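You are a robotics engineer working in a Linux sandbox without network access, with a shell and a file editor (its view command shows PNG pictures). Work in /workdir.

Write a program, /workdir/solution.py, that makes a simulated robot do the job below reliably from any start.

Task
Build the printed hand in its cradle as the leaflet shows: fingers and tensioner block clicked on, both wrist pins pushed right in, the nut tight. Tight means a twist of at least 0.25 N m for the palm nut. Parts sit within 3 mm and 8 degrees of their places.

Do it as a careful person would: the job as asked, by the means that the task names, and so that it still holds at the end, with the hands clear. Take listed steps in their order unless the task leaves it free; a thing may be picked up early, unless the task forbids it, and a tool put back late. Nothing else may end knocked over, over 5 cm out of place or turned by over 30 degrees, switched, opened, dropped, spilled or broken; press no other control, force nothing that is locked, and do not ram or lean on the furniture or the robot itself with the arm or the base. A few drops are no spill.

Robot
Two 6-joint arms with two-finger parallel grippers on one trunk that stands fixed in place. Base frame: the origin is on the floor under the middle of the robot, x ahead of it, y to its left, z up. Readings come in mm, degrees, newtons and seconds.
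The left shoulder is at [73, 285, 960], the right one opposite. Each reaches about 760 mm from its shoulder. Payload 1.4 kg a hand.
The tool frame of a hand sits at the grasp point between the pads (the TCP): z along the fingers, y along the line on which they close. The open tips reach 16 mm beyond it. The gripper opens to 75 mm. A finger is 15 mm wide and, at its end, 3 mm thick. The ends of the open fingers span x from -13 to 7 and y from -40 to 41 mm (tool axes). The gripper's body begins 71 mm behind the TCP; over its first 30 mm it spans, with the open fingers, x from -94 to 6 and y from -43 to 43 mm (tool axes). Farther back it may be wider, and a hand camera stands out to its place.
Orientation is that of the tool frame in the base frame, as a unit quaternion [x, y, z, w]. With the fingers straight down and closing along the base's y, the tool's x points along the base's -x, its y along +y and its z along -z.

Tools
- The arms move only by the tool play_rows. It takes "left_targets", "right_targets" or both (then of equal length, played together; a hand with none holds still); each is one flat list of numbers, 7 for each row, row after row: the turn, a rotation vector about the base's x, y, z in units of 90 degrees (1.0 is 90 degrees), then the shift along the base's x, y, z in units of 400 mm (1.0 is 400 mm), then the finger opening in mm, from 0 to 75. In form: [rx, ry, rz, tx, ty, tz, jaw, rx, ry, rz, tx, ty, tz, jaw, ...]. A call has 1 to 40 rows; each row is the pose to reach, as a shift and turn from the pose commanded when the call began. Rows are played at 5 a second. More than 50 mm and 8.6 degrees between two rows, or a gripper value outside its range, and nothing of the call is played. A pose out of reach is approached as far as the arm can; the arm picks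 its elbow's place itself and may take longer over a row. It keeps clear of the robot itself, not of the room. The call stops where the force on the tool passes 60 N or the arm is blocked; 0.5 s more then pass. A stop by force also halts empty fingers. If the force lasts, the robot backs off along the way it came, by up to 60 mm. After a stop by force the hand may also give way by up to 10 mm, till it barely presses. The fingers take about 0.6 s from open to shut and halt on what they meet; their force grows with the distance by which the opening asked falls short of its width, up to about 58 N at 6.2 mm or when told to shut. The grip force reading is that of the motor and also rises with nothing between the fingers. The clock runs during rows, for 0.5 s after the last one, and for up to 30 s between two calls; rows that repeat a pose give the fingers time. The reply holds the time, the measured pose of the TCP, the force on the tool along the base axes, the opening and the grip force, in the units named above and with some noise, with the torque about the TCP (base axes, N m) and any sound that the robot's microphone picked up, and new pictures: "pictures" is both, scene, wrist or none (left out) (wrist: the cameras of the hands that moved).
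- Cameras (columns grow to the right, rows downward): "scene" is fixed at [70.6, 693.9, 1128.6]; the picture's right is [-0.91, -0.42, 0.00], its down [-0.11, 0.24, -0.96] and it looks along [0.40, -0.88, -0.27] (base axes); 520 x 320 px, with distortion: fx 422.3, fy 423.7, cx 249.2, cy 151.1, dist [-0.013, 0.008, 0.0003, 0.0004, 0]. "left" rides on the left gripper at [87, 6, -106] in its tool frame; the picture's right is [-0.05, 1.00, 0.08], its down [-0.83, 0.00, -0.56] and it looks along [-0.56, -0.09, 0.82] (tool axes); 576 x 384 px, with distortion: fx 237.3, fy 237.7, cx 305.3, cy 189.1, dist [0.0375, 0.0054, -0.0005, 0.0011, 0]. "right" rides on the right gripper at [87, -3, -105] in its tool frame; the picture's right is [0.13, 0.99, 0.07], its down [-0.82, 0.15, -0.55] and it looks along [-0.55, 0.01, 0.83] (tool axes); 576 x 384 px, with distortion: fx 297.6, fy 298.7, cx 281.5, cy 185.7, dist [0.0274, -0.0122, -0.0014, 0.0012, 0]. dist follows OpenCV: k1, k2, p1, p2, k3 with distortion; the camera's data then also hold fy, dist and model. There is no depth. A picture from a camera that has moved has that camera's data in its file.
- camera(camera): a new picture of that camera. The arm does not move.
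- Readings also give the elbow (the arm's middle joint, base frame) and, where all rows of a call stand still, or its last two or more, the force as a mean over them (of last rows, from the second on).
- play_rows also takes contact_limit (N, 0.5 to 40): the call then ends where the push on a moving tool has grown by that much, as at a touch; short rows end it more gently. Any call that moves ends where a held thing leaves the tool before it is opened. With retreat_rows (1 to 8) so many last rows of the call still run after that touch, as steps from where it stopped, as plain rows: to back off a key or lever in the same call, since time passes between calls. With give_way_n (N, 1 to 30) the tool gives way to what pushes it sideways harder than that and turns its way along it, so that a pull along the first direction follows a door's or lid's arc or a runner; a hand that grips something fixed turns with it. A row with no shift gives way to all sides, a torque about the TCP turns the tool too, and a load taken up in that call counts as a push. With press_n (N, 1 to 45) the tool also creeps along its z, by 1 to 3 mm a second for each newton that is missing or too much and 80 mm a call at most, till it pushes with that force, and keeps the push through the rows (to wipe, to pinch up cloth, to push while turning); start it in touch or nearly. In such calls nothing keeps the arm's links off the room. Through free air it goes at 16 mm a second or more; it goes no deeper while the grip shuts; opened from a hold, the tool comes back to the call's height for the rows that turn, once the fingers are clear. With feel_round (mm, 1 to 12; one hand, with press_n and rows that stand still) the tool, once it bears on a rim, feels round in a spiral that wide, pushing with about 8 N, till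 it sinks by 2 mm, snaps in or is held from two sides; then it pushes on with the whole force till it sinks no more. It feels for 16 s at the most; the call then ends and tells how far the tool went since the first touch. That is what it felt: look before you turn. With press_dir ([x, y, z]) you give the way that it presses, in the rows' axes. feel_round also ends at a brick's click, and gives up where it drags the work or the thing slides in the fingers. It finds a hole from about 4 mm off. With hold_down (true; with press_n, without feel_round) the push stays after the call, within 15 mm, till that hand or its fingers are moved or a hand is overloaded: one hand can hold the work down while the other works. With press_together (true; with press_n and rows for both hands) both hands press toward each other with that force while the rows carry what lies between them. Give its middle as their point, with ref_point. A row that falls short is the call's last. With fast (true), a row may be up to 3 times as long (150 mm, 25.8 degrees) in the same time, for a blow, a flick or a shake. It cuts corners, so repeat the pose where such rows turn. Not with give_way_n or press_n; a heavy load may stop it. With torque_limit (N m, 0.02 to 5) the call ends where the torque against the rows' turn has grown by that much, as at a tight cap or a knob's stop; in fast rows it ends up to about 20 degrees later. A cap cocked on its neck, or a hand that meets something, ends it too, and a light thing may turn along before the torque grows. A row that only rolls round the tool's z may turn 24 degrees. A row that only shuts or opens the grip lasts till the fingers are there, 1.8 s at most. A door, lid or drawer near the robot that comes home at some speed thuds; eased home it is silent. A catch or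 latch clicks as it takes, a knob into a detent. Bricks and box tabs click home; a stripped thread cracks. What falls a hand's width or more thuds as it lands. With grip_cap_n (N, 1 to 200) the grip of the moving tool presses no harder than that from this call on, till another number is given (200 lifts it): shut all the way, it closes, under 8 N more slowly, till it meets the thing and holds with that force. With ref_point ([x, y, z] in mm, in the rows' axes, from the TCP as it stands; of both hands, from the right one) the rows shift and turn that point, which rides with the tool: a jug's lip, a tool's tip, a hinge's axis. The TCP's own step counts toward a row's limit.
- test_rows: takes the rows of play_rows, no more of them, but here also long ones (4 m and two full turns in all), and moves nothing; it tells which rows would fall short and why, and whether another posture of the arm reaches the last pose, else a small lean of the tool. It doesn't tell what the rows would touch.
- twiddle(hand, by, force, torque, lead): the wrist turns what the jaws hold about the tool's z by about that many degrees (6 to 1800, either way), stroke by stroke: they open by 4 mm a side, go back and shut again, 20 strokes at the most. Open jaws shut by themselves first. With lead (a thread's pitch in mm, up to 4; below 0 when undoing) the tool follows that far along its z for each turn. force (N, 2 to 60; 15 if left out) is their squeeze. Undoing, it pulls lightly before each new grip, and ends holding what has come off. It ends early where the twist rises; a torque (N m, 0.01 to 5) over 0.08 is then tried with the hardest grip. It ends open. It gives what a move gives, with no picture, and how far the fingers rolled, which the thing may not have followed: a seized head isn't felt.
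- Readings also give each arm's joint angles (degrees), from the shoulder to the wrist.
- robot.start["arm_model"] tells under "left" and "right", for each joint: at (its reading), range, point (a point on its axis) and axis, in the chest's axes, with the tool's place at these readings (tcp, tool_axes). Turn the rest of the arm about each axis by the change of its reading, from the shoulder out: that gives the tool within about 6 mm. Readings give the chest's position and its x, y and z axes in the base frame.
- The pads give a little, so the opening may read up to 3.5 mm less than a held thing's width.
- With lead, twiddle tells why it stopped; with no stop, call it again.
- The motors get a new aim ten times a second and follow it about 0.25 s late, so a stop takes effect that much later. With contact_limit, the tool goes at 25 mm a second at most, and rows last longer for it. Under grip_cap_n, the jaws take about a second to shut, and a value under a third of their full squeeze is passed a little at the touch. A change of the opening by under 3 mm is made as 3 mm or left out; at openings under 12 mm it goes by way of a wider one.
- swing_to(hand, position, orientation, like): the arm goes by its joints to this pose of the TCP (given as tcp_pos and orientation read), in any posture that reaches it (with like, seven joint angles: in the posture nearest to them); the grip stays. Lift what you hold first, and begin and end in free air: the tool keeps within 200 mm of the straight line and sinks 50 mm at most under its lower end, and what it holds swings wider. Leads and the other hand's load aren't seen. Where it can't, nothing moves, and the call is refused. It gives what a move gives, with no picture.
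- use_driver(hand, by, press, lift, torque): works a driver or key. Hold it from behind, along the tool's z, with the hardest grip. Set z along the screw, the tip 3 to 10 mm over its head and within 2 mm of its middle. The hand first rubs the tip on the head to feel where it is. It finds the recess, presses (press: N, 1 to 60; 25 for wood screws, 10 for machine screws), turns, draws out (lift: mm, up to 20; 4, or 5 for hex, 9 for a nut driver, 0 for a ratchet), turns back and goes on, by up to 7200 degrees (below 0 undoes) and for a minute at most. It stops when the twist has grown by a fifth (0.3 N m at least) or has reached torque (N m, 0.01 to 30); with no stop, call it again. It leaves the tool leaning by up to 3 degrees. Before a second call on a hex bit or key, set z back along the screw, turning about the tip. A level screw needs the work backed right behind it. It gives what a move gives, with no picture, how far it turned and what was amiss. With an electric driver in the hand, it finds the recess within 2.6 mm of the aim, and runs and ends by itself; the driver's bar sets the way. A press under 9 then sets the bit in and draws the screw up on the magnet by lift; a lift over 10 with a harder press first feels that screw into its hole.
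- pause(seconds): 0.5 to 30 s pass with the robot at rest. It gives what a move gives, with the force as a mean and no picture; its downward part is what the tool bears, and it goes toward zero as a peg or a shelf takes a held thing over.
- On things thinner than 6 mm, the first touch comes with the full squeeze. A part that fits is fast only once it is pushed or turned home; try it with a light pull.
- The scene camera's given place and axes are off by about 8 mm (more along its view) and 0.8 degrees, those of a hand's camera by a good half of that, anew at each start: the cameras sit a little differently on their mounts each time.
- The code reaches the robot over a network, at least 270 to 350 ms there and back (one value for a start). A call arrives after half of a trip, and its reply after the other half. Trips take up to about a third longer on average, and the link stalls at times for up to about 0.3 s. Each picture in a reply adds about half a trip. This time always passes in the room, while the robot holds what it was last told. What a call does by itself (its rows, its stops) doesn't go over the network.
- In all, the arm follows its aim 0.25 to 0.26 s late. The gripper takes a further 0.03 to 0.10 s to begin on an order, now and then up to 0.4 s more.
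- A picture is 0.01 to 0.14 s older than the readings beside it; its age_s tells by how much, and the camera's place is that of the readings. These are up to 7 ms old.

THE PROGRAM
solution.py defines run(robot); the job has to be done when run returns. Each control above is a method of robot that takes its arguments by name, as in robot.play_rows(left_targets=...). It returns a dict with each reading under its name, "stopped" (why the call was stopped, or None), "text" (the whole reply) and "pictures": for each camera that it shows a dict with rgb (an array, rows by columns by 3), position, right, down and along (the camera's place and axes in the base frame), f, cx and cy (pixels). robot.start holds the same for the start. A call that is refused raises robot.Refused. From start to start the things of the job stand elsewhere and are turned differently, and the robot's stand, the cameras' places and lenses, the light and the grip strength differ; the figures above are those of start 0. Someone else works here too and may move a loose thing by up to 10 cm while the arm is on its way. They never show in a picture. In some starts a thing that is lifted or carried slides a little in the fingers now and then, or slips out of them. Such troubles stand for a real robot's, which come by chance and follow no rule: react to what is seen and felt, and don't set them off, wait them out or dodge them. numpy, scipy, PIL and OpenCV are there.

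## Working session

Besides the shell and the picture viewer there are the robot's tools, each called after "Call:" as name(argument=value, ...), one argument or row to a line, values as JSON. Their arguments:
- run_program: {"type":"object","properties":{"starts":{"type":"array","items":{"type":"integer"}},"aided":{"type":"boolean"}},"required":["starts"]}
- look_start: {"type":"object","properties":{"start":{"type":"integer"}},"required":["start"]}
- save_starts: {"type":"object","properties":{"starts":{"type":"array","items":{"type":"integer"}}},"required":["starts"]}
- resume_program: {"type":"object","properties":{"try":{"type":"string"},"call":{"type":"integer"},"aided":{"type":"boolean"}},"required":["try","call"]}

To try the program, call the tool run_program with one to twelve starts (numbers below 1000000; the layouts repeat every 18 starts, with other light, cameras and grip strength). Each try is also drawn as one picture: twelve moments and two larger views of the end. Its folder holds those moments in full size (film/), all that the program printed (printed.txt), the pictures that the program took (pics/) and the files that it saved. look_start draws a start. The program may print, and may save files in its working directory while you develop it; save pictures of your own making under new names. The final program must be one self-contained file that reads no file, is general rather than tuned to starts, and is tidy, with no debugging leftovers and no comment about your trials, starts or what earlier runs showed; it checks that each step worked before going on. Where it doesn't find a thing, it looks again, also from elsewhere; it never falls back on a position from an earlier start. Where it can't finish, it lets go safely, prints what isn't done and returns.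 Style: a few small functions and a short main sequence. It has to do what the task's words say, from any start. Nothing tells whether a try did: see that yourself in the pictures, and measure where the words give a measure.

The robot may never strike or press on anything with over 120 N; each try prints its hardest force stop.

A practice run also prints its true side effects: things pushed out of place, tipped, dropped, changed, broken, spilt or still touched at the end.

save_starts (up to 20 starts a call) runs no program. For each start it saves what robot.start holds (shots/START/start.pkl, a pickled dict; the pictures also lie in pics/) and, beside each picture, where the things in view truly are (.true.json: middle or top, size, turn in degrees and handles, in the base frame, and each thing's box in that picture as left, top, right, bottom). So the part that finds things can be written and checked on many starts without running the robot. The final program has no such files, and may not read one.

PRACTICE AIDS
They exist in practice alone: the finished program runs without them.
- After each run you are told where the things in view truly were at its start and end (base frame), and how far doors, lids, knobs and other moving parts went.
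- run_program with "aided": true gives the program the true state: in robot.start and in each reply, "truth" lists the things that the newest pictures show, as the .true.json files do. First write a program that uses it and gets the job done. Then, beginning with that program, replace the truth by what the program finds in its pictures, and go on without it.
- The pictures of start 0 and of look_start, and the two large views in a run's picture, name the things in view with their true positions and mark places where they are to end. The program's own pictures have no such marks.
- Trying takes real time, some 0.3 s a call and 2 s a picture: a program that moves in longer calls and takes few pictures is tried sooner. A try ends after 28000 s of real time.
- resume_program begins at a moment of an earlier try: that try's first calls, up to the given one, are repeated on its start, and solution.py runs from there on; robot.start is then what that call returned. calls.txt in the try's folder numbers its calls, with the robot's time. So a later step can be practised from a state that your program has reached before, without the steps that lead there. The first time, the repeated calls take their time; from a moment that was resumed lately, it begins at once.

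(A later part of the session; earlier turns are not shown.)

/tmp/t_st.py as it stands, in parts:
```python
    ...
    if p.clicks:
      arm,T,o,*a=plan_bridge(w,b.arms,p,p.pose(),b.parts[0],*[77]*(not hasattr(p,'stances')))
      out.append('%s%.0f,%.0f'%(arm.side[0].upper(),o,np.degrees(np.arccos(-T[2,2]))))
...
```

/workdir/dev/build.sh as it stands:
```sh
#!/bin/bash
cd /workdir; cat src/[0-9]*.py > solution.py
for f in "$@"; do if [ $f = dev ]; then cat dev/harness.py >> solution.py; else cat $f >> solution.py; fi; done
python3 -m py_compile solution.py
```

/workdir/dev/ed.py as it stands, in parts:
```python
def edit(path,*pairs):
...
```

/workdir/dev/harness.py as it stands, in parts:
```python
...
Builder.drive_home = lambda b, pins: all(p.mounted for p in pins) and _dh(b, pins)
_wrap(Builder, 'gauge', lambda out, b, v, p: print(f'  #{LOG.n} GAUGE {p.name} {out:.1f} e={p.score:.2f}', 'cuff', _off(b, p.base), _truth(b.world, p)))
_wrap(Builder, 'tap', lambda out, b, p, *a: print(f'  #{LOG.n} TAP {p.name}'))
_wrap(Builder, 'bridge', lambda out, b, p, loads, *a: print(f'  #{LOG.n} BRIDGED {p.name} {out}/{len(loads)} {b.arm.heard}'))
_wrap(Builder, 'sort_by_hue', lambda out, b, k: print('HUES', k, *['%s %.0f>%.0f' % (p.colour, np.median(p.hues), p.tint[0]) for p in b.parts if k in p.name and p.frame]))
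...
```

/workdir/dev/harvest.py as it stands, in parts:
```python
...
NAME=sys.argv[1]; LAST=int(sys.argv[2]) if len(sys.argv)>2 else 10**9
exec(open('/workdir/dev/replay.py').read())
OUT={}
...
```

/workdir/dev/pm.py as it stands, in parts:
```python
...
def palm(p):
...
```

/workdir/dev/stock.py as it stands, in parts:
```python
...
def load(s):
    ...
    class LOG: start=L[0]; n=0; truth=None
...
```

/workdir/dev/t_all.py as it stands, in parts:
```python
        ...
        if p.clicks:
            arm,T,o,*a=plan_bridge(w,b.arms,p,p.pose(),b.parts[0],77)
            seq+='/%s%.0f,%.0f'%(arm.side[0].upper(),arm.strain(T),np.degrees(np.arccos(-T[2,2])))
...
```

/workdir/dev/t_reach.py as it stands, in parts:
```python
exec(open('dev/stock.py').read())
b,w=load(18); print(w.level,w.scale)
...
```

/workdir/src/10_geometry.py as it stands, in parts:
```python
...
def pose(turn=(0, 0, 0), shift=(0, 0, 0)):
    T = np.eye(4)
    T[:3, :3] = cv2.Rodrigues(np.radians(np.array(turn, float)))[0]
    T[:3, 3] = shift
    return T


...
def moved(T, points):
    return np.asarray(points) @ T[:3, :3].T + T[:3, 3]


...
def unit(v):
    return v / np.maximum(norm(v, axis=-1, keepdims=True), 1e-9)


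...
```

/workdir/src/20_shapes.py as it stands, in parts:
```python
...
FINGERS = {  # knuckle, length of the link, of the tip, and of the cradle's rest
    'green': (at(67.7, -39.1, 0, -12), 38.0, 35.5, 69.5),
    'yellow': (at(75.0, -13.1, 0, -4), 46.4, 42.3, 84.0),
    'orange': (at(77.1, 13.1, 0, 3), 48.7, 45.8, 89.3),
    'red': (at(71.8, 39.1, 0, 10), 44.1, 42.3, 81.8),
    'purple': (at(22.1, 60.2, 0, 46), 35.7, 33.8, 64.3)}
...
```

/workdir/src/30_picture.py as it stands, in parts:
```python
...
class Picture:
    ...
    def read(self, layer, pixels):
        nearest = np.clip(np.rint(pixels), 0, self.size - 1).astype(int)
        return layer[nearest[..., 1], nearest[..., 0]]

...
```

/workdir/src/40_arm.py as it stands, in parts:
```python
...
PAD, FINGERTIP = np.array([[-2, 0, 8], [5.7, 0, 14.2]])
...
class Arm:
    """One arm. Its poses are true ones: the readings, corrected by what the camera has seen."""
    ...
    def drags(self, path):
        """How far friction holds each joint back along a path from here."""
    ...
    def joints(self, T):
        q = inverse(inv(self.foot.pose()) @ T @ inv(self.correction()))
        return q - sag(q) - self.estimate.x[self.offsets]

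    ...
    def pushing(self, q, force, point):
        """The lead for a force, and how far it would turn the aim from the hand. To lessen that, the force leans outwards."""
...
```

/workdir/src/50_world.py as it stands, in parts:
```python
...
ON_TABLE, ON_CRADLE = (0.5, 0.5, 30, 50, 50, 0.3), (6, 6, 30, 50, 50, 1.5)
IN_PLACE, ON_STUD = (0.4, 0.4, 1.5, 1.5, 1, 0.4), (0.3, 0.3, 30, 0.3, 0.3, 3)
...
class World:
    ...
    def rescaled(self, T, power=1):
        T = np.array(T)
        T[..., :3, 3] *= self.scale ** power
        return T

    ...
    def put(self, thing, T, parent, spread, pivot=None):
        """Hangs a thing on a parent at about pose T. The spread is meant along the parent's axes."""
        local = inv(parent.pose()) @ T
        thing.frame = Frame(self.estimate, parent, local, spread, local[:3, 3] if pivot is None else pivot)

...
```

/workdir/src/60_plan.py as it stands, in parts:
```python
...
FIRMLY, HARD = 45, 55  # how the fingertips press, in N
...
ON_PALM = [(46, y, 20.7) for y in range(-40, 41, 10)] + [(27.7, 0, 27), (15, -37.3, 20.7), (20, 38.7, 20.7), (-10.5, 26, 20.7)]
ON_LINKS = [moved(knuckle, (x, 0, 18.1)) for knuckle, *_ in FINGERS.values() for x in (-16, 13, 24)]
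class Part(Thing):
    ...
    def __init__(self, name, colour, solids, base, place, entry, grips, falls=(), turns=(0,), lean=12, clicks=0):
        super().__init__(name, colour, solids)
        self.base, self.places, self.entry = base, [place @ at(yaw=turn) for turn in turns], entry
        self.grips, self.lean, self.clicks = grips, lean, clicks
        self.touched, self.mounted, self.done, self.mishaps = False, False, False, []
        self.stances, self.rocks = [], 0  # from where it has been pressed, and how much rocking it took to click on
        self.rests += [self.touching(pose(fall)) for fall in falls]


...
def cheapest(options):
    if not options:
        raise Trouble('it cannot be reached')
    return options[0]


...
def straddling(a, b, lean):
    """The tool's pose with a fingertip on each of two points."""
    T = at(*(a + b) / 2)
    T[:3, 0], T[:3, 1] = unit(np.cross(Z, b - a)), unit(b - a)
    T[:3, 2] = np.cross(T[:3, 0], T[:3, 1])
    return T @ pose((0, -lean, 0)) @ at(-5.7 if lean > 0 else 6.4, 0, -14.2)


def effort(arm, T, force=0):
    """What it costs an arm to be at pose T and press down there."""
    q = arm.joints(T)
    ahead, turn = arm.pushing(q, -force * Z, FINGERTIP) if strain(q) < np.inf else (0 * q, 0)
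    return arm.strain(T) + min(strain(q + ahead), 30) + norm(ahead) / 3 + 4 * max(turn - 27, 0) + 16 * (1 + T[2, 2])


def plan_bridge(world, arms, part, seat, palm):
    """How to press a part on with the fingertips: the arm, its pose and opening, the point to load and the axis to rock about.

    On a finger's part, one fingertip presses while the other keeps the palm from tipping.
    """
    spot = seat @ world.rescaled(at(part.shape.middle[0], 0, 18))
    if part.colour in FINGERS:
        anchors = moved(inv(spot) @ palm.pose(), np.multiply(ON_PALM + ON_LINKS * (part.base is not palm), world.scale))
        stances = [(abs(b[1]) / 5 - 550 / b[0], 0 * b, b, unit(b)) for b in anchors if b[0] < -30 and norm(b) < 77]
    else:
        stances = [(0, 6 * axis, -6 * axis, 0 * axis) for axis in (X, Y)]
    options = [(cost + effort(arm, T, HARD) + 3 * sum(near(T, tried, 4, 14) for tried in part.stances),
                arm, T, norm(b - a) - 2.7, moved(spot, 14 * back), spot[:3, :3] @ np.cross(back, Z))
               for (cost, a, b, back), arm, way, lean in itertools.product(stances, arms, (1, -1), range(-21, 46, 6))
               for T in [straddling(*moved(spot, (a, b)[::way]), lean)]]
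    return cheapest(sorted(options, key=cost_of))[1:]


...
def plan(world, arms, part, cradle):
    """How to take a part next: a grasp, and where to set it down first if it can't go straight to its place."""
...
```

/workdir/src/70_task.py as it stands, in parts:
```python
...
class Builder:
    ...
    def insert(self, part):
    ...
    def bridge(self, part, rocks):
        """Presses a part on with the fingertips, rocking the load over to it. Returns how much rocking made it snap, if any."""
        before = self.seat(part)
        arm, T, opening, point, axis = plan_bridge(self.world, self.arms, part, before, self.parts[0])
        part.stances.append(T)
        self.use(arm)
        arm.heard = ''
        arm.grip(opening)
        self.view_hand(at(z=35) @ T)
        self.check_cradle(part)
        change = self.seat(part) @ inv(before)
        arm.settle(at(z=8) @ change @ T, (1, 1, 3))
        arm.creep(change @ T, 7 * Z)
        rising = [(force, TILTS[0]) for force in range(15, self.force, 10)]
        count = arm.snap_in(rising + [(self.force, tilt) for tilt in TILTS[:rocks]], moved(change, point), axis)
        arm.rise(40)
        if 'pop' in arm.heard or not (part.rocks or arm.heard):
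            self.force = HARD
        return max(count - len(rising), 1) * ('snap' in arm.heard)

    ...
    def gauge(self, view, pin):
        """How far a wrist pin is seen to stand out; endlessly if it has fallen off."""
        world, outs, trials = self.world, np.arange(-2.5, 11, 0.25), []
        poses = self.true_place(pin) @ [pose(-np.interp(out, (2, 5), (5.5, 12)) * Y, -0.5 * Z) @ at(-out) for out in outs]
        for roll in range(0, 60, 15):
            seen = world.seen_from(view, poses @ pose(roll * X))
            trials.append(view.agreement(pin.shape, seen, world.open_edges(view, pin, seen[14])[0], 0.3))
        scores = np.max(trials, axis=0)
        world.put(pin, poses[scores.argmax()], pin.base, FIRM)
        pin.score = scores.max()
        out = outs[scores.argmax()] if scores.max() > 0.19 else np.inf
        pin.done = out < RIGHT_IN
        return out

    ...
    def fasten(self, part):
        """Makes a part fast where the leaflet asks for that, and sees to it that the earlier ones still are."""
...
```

```bash
cd /workdir && cat > /tmp/t_seq.py <<'E'
exec(open('dev/stock.py').read())
import io, inspect; OUT=sys.stdout; sys.stdout=io.StringIO()
for s in map(int,sys.argv[1:]):
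  b,w=load(s)
  for p in b.parts: w.put(p,p.base.pose()@w.rescaled(p.places[0]),p.base,IN_PLACE)
  for p in b.parts:
    if p.clicks and p.colour!='purple':
      out=[]
      for k in range(5):
        arm,T,o,pt,ax=plan_bridge(w,b.arms,p,p.pose(),b.parts[0]); p.stances.append(T); q=arm.joints(T)
        bk=p.pose()[:3,:3].T@np.cross(Z,ax)*(o+2.7)
        out.append('%s(%.0f,%.0f)l%.0f e%.0f t%.0f'%(arm.side[0].upper(),*bk[:2],np.degrees(np.arccos(-T[2,2])),q[2],arm.pushing(q,-HARD*Z,FINGERTIP)[1]))
      print(s,p.name[0]+p.name.split()[1][0],' | '.join(out),file=OUT)
E
python3 /tmp/t_seq.py 29 30 24 18
```

```text
29 gl L(-45,32)l33 e40 t25 | L(-49,50)l27 e42 t25 | L(-47,41)l27 e37 t24 | L(-45,32)l33 e40 t25 | L(-49,50)l27 e42 t25
29 yl L(-47,-27)l33 e41 t26 | L(-52,48)l33 e45 t25 | L(-48,-18)l39 e38 t26 | L(-52,38)l33 e37 t25 | L(-47,-27)l33 e41 t26
29 ol L(-53,-20)l33 e39 t24 | L(-53,-29)l33 e47 t25 | L(-54,-39)l27 e41 t25 | L(-54,-48)l27 e44 t24 | L(-53,-20)l33 e39 t24
29 rl L(-68,-29)l34 e47 t26 | L(-49,-23)l27 e41 t24 | L(-47,-13)l33 e42 t25 | L(-51,-32)l27 e46 t24 | L(-52,-41)l27 e49 t26
29 gt L(-38,53)l33 e42 t26 | L(-38,53)l33 e42 t26 | L(-38,53)l33 e42 t26 | L(-35,27)l39 e34 t29 | L(-38,53)l33 e42 t26
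29 yt L(-44,54)l33 e30 t24 | L(-54,51)l33 e25 t24 | L(-44,54)l33 e30 t24 | L(-53,-26)l39 e29 t29 | L(-54,51)l33 e25 t24
29 ot L(-53,-54)l33 e38 t28 | L(-53,-54)l33 e38 t28 | L(-44,-27)l33 e22 t25 | L(-55,-26)l39 e33 t30 | L(-53,-54)l33 e38 t28
29 rt L(-72,-23)l33 e35 t25 | L(-72,-23)l33 e35 t25 | L(-45,-26)l33 e38 t24 | L(-72,-23)l33 e35 t25 | L(-35,-28)l33 e41 t27
29 tb L(0,0)l9 e75 t21 | L(0,0)l9 e77 t24 | L(0,0)l9 e78 t25 | L(0,0)l27 e100 t24 | L(0,0)l3 e73 t23
30 gl R(-67,-9)l27 e45 t24 | R(-63,28)l22 e42 t25 | R(-67,-9)l27 e45 t24 | R(-42,13)l21 e42 t24 | R(-40,4)l27 e43 t26
30 yl R(-50,10)l27 e38 t25 | R(-51,20)l27 e45 t26 | R(-51,29)l27 e50 t23 | R(-67,9)l40 e42 t27 | R(-52,39)l21 e41 t23
30 ol R(-51,17)l33 e44 t26 | R(-51,27)l27 e41 t25 | R(-52,8)l39 e38 t26 | R(-51,17)l33 e44 t26 | R(-51,27)l27 e41 t25
30 rl L(-69,8)l33 e37 t25 | R(-54,-51)l27 e42 t25 | L(-69,8)l33 e37 t25 | R(-53,-41)l27 e36 t25 | R(-69,8)l39 e35 t25
30 gt R(-73,13)l27 e41 t24 | R(-64,-0)l27 e37 t25 | R(-62,23)l27 e48 t24 | R(-73,13)l27 e41 t24 | R(-64,-0)l27 e37 t25
30 yt R(-48,26)l33 e43 t24 | R(-38,28)l33 e45 t26 | R(-55,52)l27 e38 t25 | R(-48,26)l33 e43 t24 | R(-38,28)l33 e45 t26
30 ot R(-56,26)l33 e30 t25 | R(-45,28)l33 e32 t25 | R(-56,26)l33 e30 t25 | R(-45,28)l33 e32 t25 | R(-54,-55)l33 e30 t25
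30 rt R(-52,-52)l33 e34 t26 | R(-42,-54)l33 e38 t24 | R(-52,-52)l33 e34 t26 | R(-42,-54)l33 e38 t24 | R(-52,-52)l33 e34 t26
30 tb R(0,0)l9 e78 t21 | R(0,0)l9 e80 t23 | R(0,0)l3 e85 t24 | R(0,0)l27 e101 t25 | R(0,0)l3 e87 t25
24 gl R(-58,26)l28 e45 t24 | R(-41,21)l21 e42 t23 | R(-39,13)l27 e44 t26 | R(-43,30)l21 e46 t26 | R(-58,26)l28 e45 t24
24 yl R(-72,-25)l27 e40 t24 | R(-47,19)l27 e40 t26 | R(-48,27)l27 e47 t24 | R(-49,36)l21 e41 t25 | R(-49,45)l21 e44 t24
24 ol R(-71,25)l27 e43 t24 | R(-71,25)l27 e43 t24 | R(-50,-28)l27 e40 t24 | R(-48,25)l27 e40 t25 | R(-51,-37)l27 e46 t24
24 rl R(-46,-21)l27 e41 t24 | R(-64,-27)l34 e41 t25 | R(-48,-30)l27 e47 t24 | R(-49,-39)l21 e42 t25 | R(-51,-47)l21 e45 t24
24 gt R(-70,21)l27 e38 t25 | R(-58,22)l27 e42 t26 | R(-68,13)l33 e37 t25 | R(-70,21)l27 e38 t25 | R(-61,43)l27 e50 t25
24 yt R(-70,21)l33 e33 t24 | R(-45,25)l33 e38 t24 | R(-70,21)l33 e33 t24 | R(-51,49)l27 e40 t24 | R(-35,26)l33 e42 t25
24 ot R(-60,-49)l33 e44 t26 | R(-50,-51)l33 e46 t26 | R(-52,25)l39 e35 t26 | R(-60,-49)l33 e44 t26 | R(-42,-26)l39 e37 t27
24 rt R(-68,-22)l39 e36 t25 | R(-48,-49)l27 e40 t24 | R(-42,-25)l33 e37 t24 | R(-68,-22)l39 e36 t25 | R(-33,-26)l33 e42 t24
24 tb R(0,0)l9 e80 t20 | R(0,0)l15 e83 t22 | R(0,0)l15 e83 t23 | R(0,0)l27 e105 t23 | R(0,0)l3 e82 t26
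18 gl R(-70,-9)l9 e63 t22 | R(-70,-9)l15 e63 t22 | R(-70,-9)l4 e63 t25 | R(-70,-9)l4 e62 t26 | R(-70,-9)l27 e60 t22
18 yl R(-51,1)l9 e53 t22 | R(-51,1)l9 e53 t22 | R(-70,10)l22 e51 t17 | R(-51,-9)l9 e54 t23 | R(-51,-9)l9 e52 t22
18 ol R(-55,-1)l9 e53 t23 | R(-55,-1)l15 e53 t22 | R(-73,-10)l22 e52 t18 | R(-54,8)l9 e52 t22 | R(-55,-11)l15 e55 t23
18 rl R(-72,8)l9 e61 t23 | R(-72,8)l15 e61 t22 | R(-72,8)l4 e61 t24 | R(-72,8)l4 e61 t25 | R(-72,8)l27 e60 t23
18 gt R(-67,0)l15 e53 t24 | R(-67,0)l9 e52 t25 | R(-74,4)l9 e48 t23 | R(-74,4)l9 e50 t25 | R(-72,-5)l4 e49 t26
18 yt R(-55,-28)l21 e51 t26 | R(-50,27)l21 e51 t24 | R(-50,-0)l9 e37 t25 | R(-50,-0)l9 e38 t26 | R(-45,-29)l21 e50 t24
18 ot R(-57,-27)l21 e49 t23 | R(-58,27)l21 e48 t25 | R(-47,-28)l21 e48 t25 | R(-47,29)l21 e47 t24 | R(-57,-27)l21 e49 t23
18 rt R(-76,-0)l15 e49 t25 | R(-76,-0)l9 e49 t25 | R(-76,-0)l3 e50 t26 | R(-76,-0)l15 e49 t25 | R(-76,-0)l9 e49 t25
18 tb R(0,0)l9 e101 t16 | R(0,0)l15 e103 t19 | R(0,0)l15 e103 t19 | R(0,0)l27 e122 t26 | R(0,0)l3 e104 t24
```

```bash
cd /workdir && cat > /tmp/e2.py <<'E'
import sys; sys.path.insert(0,'/workdir/dev')
from ed import edit
edit('src/60_plan.py',
(("    if part.colour in FINGERS:\n        anchors","    return cheapest(sorted(options, key=cost_of))[1:]"),'''    if part.colour in FINGERS:
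        anchors = moved(inv(spot) @ palm.pose(), np.multiply(ON_PALM + ON_LINKS * (part.base is not palm), world.scale))
        stances = [(abs(b[1]) / 5 - 550 / b[0], 0 * b, b, unit(b)) for b in anchors if b[0] < -30 and norm(b) < 77]
    else:
        stances = [(0, 6 * axis, -6 * axis, 0 * axis) for axis in (X, Y)]
    options = []
    for (cost, a, b, back), arm, way, lean in itertools.product(stances, arms, (1, -1), range(-21, 46, 6)):
        T, axis = straddling(*moved(spot, (a, b)[::way]), lean), spot[:3, :3] @ np.cross(back, Z)
        options.append((cost + effort(arm, T, HARD) + 3 * sum(axis @ tried > 0.99 for tried in part.axes),
                        arm, T, norm(b - a) - 2.7, moved(spot, 14 * back), axis))
'''),
("self.stances, self.rocks = [], 0  # from where it has been pressed, and how much rocking it took to click on","self.axes, self.rocks = [], 0  # what the pressing fingers have rocked about, and how far before it clicked on"))
edit('src/70_task.py',("part.stances.append(T)","part.axes.append(axis)"))
edit('dev/harness.py',("lambda out, b, p, loads, *a: print(f'  #{LOG.n} BRIDGED {p.name} {out}/{len(loads)} {b.arm.heard}')","lambda out, b, p, rocks: print(f'  #{LOG.n} BRIDGED {p.name} {out}/{rocks} {b.arm.heard}')"))
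edit('dev/t_all.py',("b.parts[0],77)","b.parts[0])"))
E
python3 /tmp/e2.py && dev/build.sh dev && sed -i 's/p.stances.append(T)/p.axes.append(ax)/' /tmp/t_seq.py && sed -i "s/'stances'/'axes'/" /tmp/t_st.py && python3 /tmp/t_seq.py 29 18 | cut -c1-150; cat /tmp/t_mock.py
```

```text
29 gl L(-45,32)l33 e40 t25 | L(-49,50)l27 e42 t25 | L(-45,32)l33 e40 t25 | L(-49,50)l27 e42 t25 | L(-43,22)l39 e35 t26
29 yl L(-47,-27)l33 e41 t26 | L(-52,48)l33 e45 t25 | L(-48,-18)l39 e38 t26 | L(-47,-27)l33 e41 t26 | L(-52,48)l33 e45 t25
29 ol L(-53,-20)l33 e39 t24 | L(-53,-29)l33 e47 t25 | L(-54,-48)l27 e44 t24 | L(-53,-20)l33 e39 t24 | L(-53,-29)l33 e47 t25
29 rl L(-68,-29)l34 e47 t26 | L(-68,-29)l34 e47 t26 | L(-68,-29)l34 e47 t26 | L(-68,-29)l34 e47 t26 | L(-68,-29)l34 e47 t26
29 gt L(-38,53)l33 e42 t26 | L(-38,53)l33 e42 t26 | L(-38,53)l33 e42 t26 | L(-35,27)l39 e34 t29 | L(-38,53)l33 e42 t26
29 yt L(-44,54)l33 e30 t24 | L(-44,54)l33 e30 t24 | L(-53,-26)l39 e29 t29 | L(-44,54)l33 e30 t24 | L(-53,-26)l39 e29 t29
29 ot L(-53,-54)l33 e38 t28 | L(-53,-54)l33 e38 t28 | L(-44,-27)l33 e22 t25 | L(-53,-54)l33 e38 t28 | L(-44,-27)l33 e22 t25
29 rt L(-72,-23)l33 e35 t25 | L(-72,-23)l33 e35 t25 | L(-45,-26)l33 e38 t24 | L(-72,-23)l33 e35 t25 | L(-45,-26)l33 e38 t24
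29 tb L(0,0)l9 e75 t21 | L(0,0)l9 e75 t21 | L(0,0)l9 e75 t21 | L(0,0)l9 e75 t21 | L(0,0)l9 e75 t21
18 gl R(-70,-9)l9 e63 t22 | R(-70,-9)l9 e63 t22 | R(-41,4)l15 e55 t21 | R(-65,29)l17 e57 t19 | R(-65,29)l17 e57 t19
18 yl R(-51,1)l9 e53 t22 | R(-70,10)l22 e51 t17 | R(-70,10)l22 e51 t17 | R(-70,10)l22 e51 t17 | R(-70,10)l22 e51 t17
18 ol R(-55,-1)l9 e53 t23 | R(-73,-10)l22 e52 t18 | R(-73,-10)l22 e52 t18 | R(-73,-10)l22 e52 t18 | R(-73,-10)l22 e52 t18
18 rl R(-72,8)l9 e61 t23 | R(-72,8)l9 e61 t23 | R(-48,-4)l15 e55 t22 | R(-50,-14)l15 e58 t24 | R(-72,8)l9 e61 t23
18 gt R(-67,0)l15 e53 t24 | R(-67,0)l15 e53 t24 | R(-65,24)l15 e55 t23 | R(-67,0)l15 e53 t24 | R(-65,24)l15 e55 t23
18 yt R(-55,-28)l21 e51 t26 | R(-50,27)l21 e51 t24 | R(-50,-0)l9 e37 t25 | R(-55,-28)l21 e51 t26 | R(-50,27)l21 e51 t24
18 ot R(-57,-27)l21 e49 t23 | R(-58,27)l21 e48 t25 | R(-57,-27)l21 e49 t23 | R(-58,27)l21 e48 t25 | R(-54,0)l3 e36 t25
18 rt R(-76,-0)l15 e49 t25 | R(-76,-0)l15 e49 t25 | R(-76,-0)l15 e49 t25 | R(-76,-0)l15 e49 t25 | R(-47,-28)l21 e54 t25
18 tb R(0,0)l9 e101 t16 | R(0,0)l9 e101 t16 | R(0,0)l9 e101 t16 | R(0,0)l9 e101 t16 | R(0,0)l9 e101 t16
exec(open('dev/stock.py').read())
b,w=load(18)
for p in b.parts[:14]:
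    w.put(p,p.base.pose()@w.rescaled(p.places[0]),p.base,IN_PLACE); p.mounted=True; p.loads=3*(p.clicks>0)
b.arm.catches=9; loose={b.parts[3]}
def bridge(part,loads,span=77):
    b.arm.heard=''
    if part in loose: loose.discard(part); b.arm.heard='snap'; b.arm.catches+=1
    if part is b.parts[7] and not hasattr(b,'once'): b.once=1; loose.add(b.parts[6]); b.arm.heard+='pop'; b.arm.catches-=1
    print(part.name,len(loads),b.arm.heard)
b.bridge=bridge; b.mend(b.parts[8])
nut=b.parts[13]; b.look=lambda *a:None
for seq in ([0.1,0.1,0.5],[0.1,None],[0.1]*50):
    it=iter(seq); b.wind=lambda *a:next(it); nut.mounted=True
    try: b.fasten(nut); print('tight')
    except Trouble as t: print(t,nut.mounted,len(list(it)))
```

```bash
cd /workdir && (python3 dev/t_all.py 18 19 22 24 25 26 > /tmp/a1.txt 2>&1 & python3 dev/t_all.py 20 21 23 29 30 32 > /tmp/a2.txt 2>&1; wait; cat /tmp/a1.txt /tmp/a2.txt | cut -c1-330)
```

```text
18 r4 r8r2/R0,9 r3/R0,9 r0r2/R0,9 r4/R0,9 r0r2/R0,9 r11/R0,15 r5/R0,21 r11/R0,21 l0r4/R0,15 r42~[24 0 34]^10r2/R0,15 r3 r5 r16r2/245 l8r3/OR0,0,-1 r10 r5 r2/R0,9
19 l3r4 ?/R0,15 r2r2/R0,17 r8/R0,17 r2/R0,15 r12/R0,15 r2/R0,15 r4r2/R0,15 l2r2/R0,9 r0r2/R0,9 r2/R0,9 r5r3 r5 r1/238 r8/OR0,0,-1 r15 r22~[12 0 1]r2 r4/R0,9
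22 r2 r4r2/R0,15 r2/R0,9 r0r2/R0,16 r2/R0,15 r0r2/R0,9 r2/R0,9 r1r2/R0,9 r3/R0,15 r3/R0,9 r2/R0,15 r16 r5 r1/238 r11/OR0,0,-1 r2 r10r2 r3/R0,9
24 l3r4 r4/R0,28 r10r5/R3,27 ?/R0,27 r6r4/R1,27 r0r2/R0,15 r10r7/R1,27 r7/R3,33 r8/R0,33 r0r7/R2,39 ?/R0,15 ? r14 l0r1/238 l29r4/OR0,6,-1 r25 r6r4 r2/R0,9
25 l12 l4/L0,9 l9l3/L1,15 l3/L1,15 l3/L0,9 l19/L0,9 l9l3/L1,9 r12l4/L0,15 r0l4/L0,21 l7l3/L0,15 l0l2/L0,9 l3 l5 r0l1/238 l13l4/OL0,0,-1 l6 l6l2 l5/L0,9
26 r4r2 r14/R0,15 r5/R0,17 r13r2/R0,16 r0r2/R0,15 r0r2/R0,15 r0r2/R0,15 r5/R0,15 l6r2/R0,9 l0r2/R0,9 r3r2/R0,9 r3 r5 r1/245 r8r2/OR0,0,-1 r2 r3r2 r2/R0,9
20 r8 r6r2/R0,15 r3/R0,17 r2/R0,16 l0r2/R0,15 r4/R0,9 r0r2/R0,15 l0r2/R0,15 r2/R0,15 r2/R0,15 r6DRAGr6/R0,9 r4 r5 r1/238 r2/OR0,0,-1 r3 r2 r2/R0,9
21 r8 r3/R0,15 r2/R0,17 r2/R0,16 r3/R0,15 r2/R0,9 r2/R0,15 r2/R0,15 r0r2/R0,15 r2/R0,15 r9r2/R0,9 r9DRAGr6r3 r5 r1/245 l10r2/OR0,0,-1 r2 r6 ?/R0,9
23 r6 r0r1/R0,15 r1/R0,17 r2/R0,16 r6/R0,15 r14r1/R0,9 l0r1/R0,9 r0r1/R0,15 r1/R0,15 r2/R0,15 r5r1/R0,9 r3 r5 r1/238 l14r2/OR0,0,-1 l0r2 r4 r2/R0,9
29 l3 l7/L1,33 r0l7/L1,33 r0l7/L1,33 l0l5/L0,34 r0l3/L0,15 l11/L1,33 r0l12/L4,33 r0l12/L1,33 l17/L2,33 l32~[10 0 -7]l4/L0,15 r0l2 l12 l3/238 l12l2/OL0,12,-1 r9l12 r59l2 l10/L0,9
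30 l3r10r4 r5/R1,27 r0r5/R1,27 r5/R0,33 r0r6/L6,33 r3/R0,21 r7/R1,27 r0r9/R0,33 r0r11/R4,33 r12/R3,33 r5/L0,27 r2r2 l29~[12 0 16]r6 l6r5/238 l0r7/OR0,12,-1 l1r2 l1r17 r7/R0,9
32 ? r0l1/L0,9 r0l1/L1,15 r0l1/L0,15 r9l1/L0,9 l1/L0,9 r1l2/L0,9 l3/L1,15 l0l3/L0,15 l2/L0,15 l6l1/L0,9 ? l5 l1/238 l2/OL0,0,-1 l6 l3 l10/L0,9
```

```bash
cd /workdir && sed -i 's/sum(axis @ tried > 0.99 for tried in part.axes)/sum(norm(axis - tried) < 0.14 for tried in part.axes)/' src/60_plan.py && dev/build.sh dev && cat > /tmp/t_lean.py <<'E'
exec(open('dev/stock.py').read())
import io; OUT=sys.stdout; sys.stdout=io.StringIO()
for s in map(int,sys.argv[1:]):
    b,w=load(s); out=[]
    for p in b.parts:
        for k in range(4):
            if not p.frame: break
            g,relay=plan(w,b.arms,p,b.cradle)
            if relay is None:
                lean=np.degrees(np.arcsin(-(p.pose()@g.hold)[2,0]))
                if abs(lean-p.lean)>21: out.append('%s(%d) lean %.0f cost %.0f;'%(p.name,k,lean,g.cost))
                break
            w.put(p,relay,w.table,ON_TABLE)
        w.put(p,p.base.pose()@w.rescaled(p.places[0]),p.base,IN_PLACE)
    print(s,*out,flush=True,file=OUT)
E
(python3 /tmp/t_lean.py 18 19 22 24 25 26 > /tmp/a1.txt 2>&1 & python3 /tmp/t_lean.py 20 21 23 29 30 32 > /tmp/a2.txt 2>&1; wait; cat /tmp/a1.txt /tmp/a2.txt | cut -c1-330)
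```

```text
18 orange tip(0) lean 36 cost 11;
19
22
24 first wrist pin(0) lean 0 cost 25;
25
26
20
21
23
29 green tip(0) lean 36 cost 11; yellow tip(1) lean 36 cost 12; orange tip(1) lean 36 cost 12; red tip(0) lean 36 cost 17; first wrist pin(1) lean -0 cost 12;
30 orange tip(1) lean 36 cost 11; red tip(0) lean 36 cost 12; second wrist pin(1) lean -0 cost 17;
32
```

```bash
cd /workdir && cat > /tmp/e3.py <<'E'
import sys; sys.path.insert(0,'/workdir/dev')
from ed import edit
edit('src/70_task.py',("        pin.score = scores.max()\n",""))
edit('dev/harness.py',(" e={p.score:.2f}', 'cuff'"," e=0.00', 'cuff'"))
E
python3 /tmp/e3.py && dev/build.sh dev && sed -i 's/p.loads=3/p.rocks=2/; s/def bridge(part,loads,span=77)/def bridge(part,loads)/; s/len(loads)/loads/' /tmp/t_mock.py && python3 /tmp/t_mock.py | tail -8
cat > /tmp/t_mock2.py <<'E'
exec(open('dev/stock.py').read())
b,w=load(29)
for p in b.parts[:8]:
    w.put(p,p.base.pose()@w.rescaled(p.places[0]),p.base,IN_PLACE); p.mounted=True
b.look=lambda *a:None; b.check_cradle=lambda p:None; N=[0]
def play(self,aims,**o):
    self.aim=np.array(aims[-1]); LOG.n+=1
    if abs(self.aim-self.q).max()<5 or len(aims)!=4 and not N[0]: self.q=self.aim-self.drags([self.aim])[0]
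Arm.play=play; Arm.steady=lambda s:None; Arm.settle=lambda s,T,w:setattr(s,'q',s.joints(T))
def snap_in(self,loads,*a):
    print(loads); N.append(1)
    if len(N)==3: self.heard='snap'; self.catches+=1; return 6
    return len(loads)
Arm.snap_in=snap_in
b.fasten(b.parts[7]); print(b.parts[7].rocks,b.force)
E
python3 /tmp/t_mock2.py; cat src/10_geometry.py | head -60; wc src/*
```

```text
orange tip 3 
green tip 3 snap
yellow link 3 
orange link 3 snap
  #0 FAST nut True real=1
tight
it missed the thread False 0
it missed the thread False 36
  #0 BRIDGE left [67] [-19 69 30 61 -24 -43]
[(15, -1), (25, -1), (35, -1), (45, -1), (45, 0.5), (45, 2), (45, 3.5), (45, 5)]
  #9 BRIDGED yellow tip 0/5 
  #9 BRIDGE left [67] [-19 69 30 61 -24 -43]
[(15, -1), (25, -1), (35, -1), (45, -1), (55, -1), (55, 0.5), (55, 2), (55, 3.5), (55, 5)]
  #14 BRIDGED yellow tip 2/5 snap
  #14 FAST yellow tip True real=1
2 55
"""Builds the printed hand in its cradle.

Every part is known as a set of convex solids. The hand cameras find the parts by fitting the
edges of these models, which also calibrates the arms, and guide each part into its place.
Lengths are in mm, angles in degrees, poses are 4 x 4 matrices.
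"""
import collections
import contextlib
import functools
import itertools

import cv2
import numpy as np
from numpy.linalg import inv, norm
from scipy import sparse
from scipy.sparse.linalg import spsolve
from scipy.spatial import ConvexHull
from scipy.spatial.transform import Rotation


# ---------------------------------------------------------------- poses

X, Y, Z = np.eye(3)


def pose(turn=(0, 0, 0), shift=(0, 0, 0)):
    T = np.eye(4)
    T[:3, :3] = cv2.Rodrigues(np.radians(np.array(turn, float)))[0]
    T[:3, 3] = shift
    return T


def at(x=0.0, y=0.0, z=0.0, yaw=0.0):
    return pose((0, 0, yaw), (x, y, z))


def moved(T, points):
    return np.asarray(points) @ T[:3, :3].T + T[:3, 3]


def twist(T):
    """The six numbers (turn, shift) of a pose."""
    return np.r_[np.degrees(cv2.Rodrigues(T[:3, :3])[0].ravel()), T[:3, 3]]


def untwist(x):
    return pose(x[:3], x[3:6])


def near(A, B, shift, turn):
    difference = twist(inv(A) @ B)
    return norm(difference[3:]) < shift and norm(difference[:3]) < turn


def yaw_of(T):
    return np.degrees(np.arctan2(T[1, 0], T[0, 0]))


def unit(v):
    return v / np.maximum(norm(v, axis=-1, keepdims=True), 1e-9)
  194   938  8019 src/10_geometry.py
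  116   780  5533 src/20_shapes.py
  106   839  6757 src/30_picture.py
  256  1672 13210 src/40_arm.py
  369  2294 20202 src/50_world.py
  328  2700 19367 src/60_plan.py
  548  3008 26482 src/70_task.py
 1917 12231 99570 total
```

```bash
cd /workdir && rm -rf /tmp/src_043 && cp -r src /tmp/src_043 && cp solution.py /tmp/sol_043.py; df -h /workdir | tail -1
```

```text
/dev/vda        252G  3.7G   78G   5% /
```

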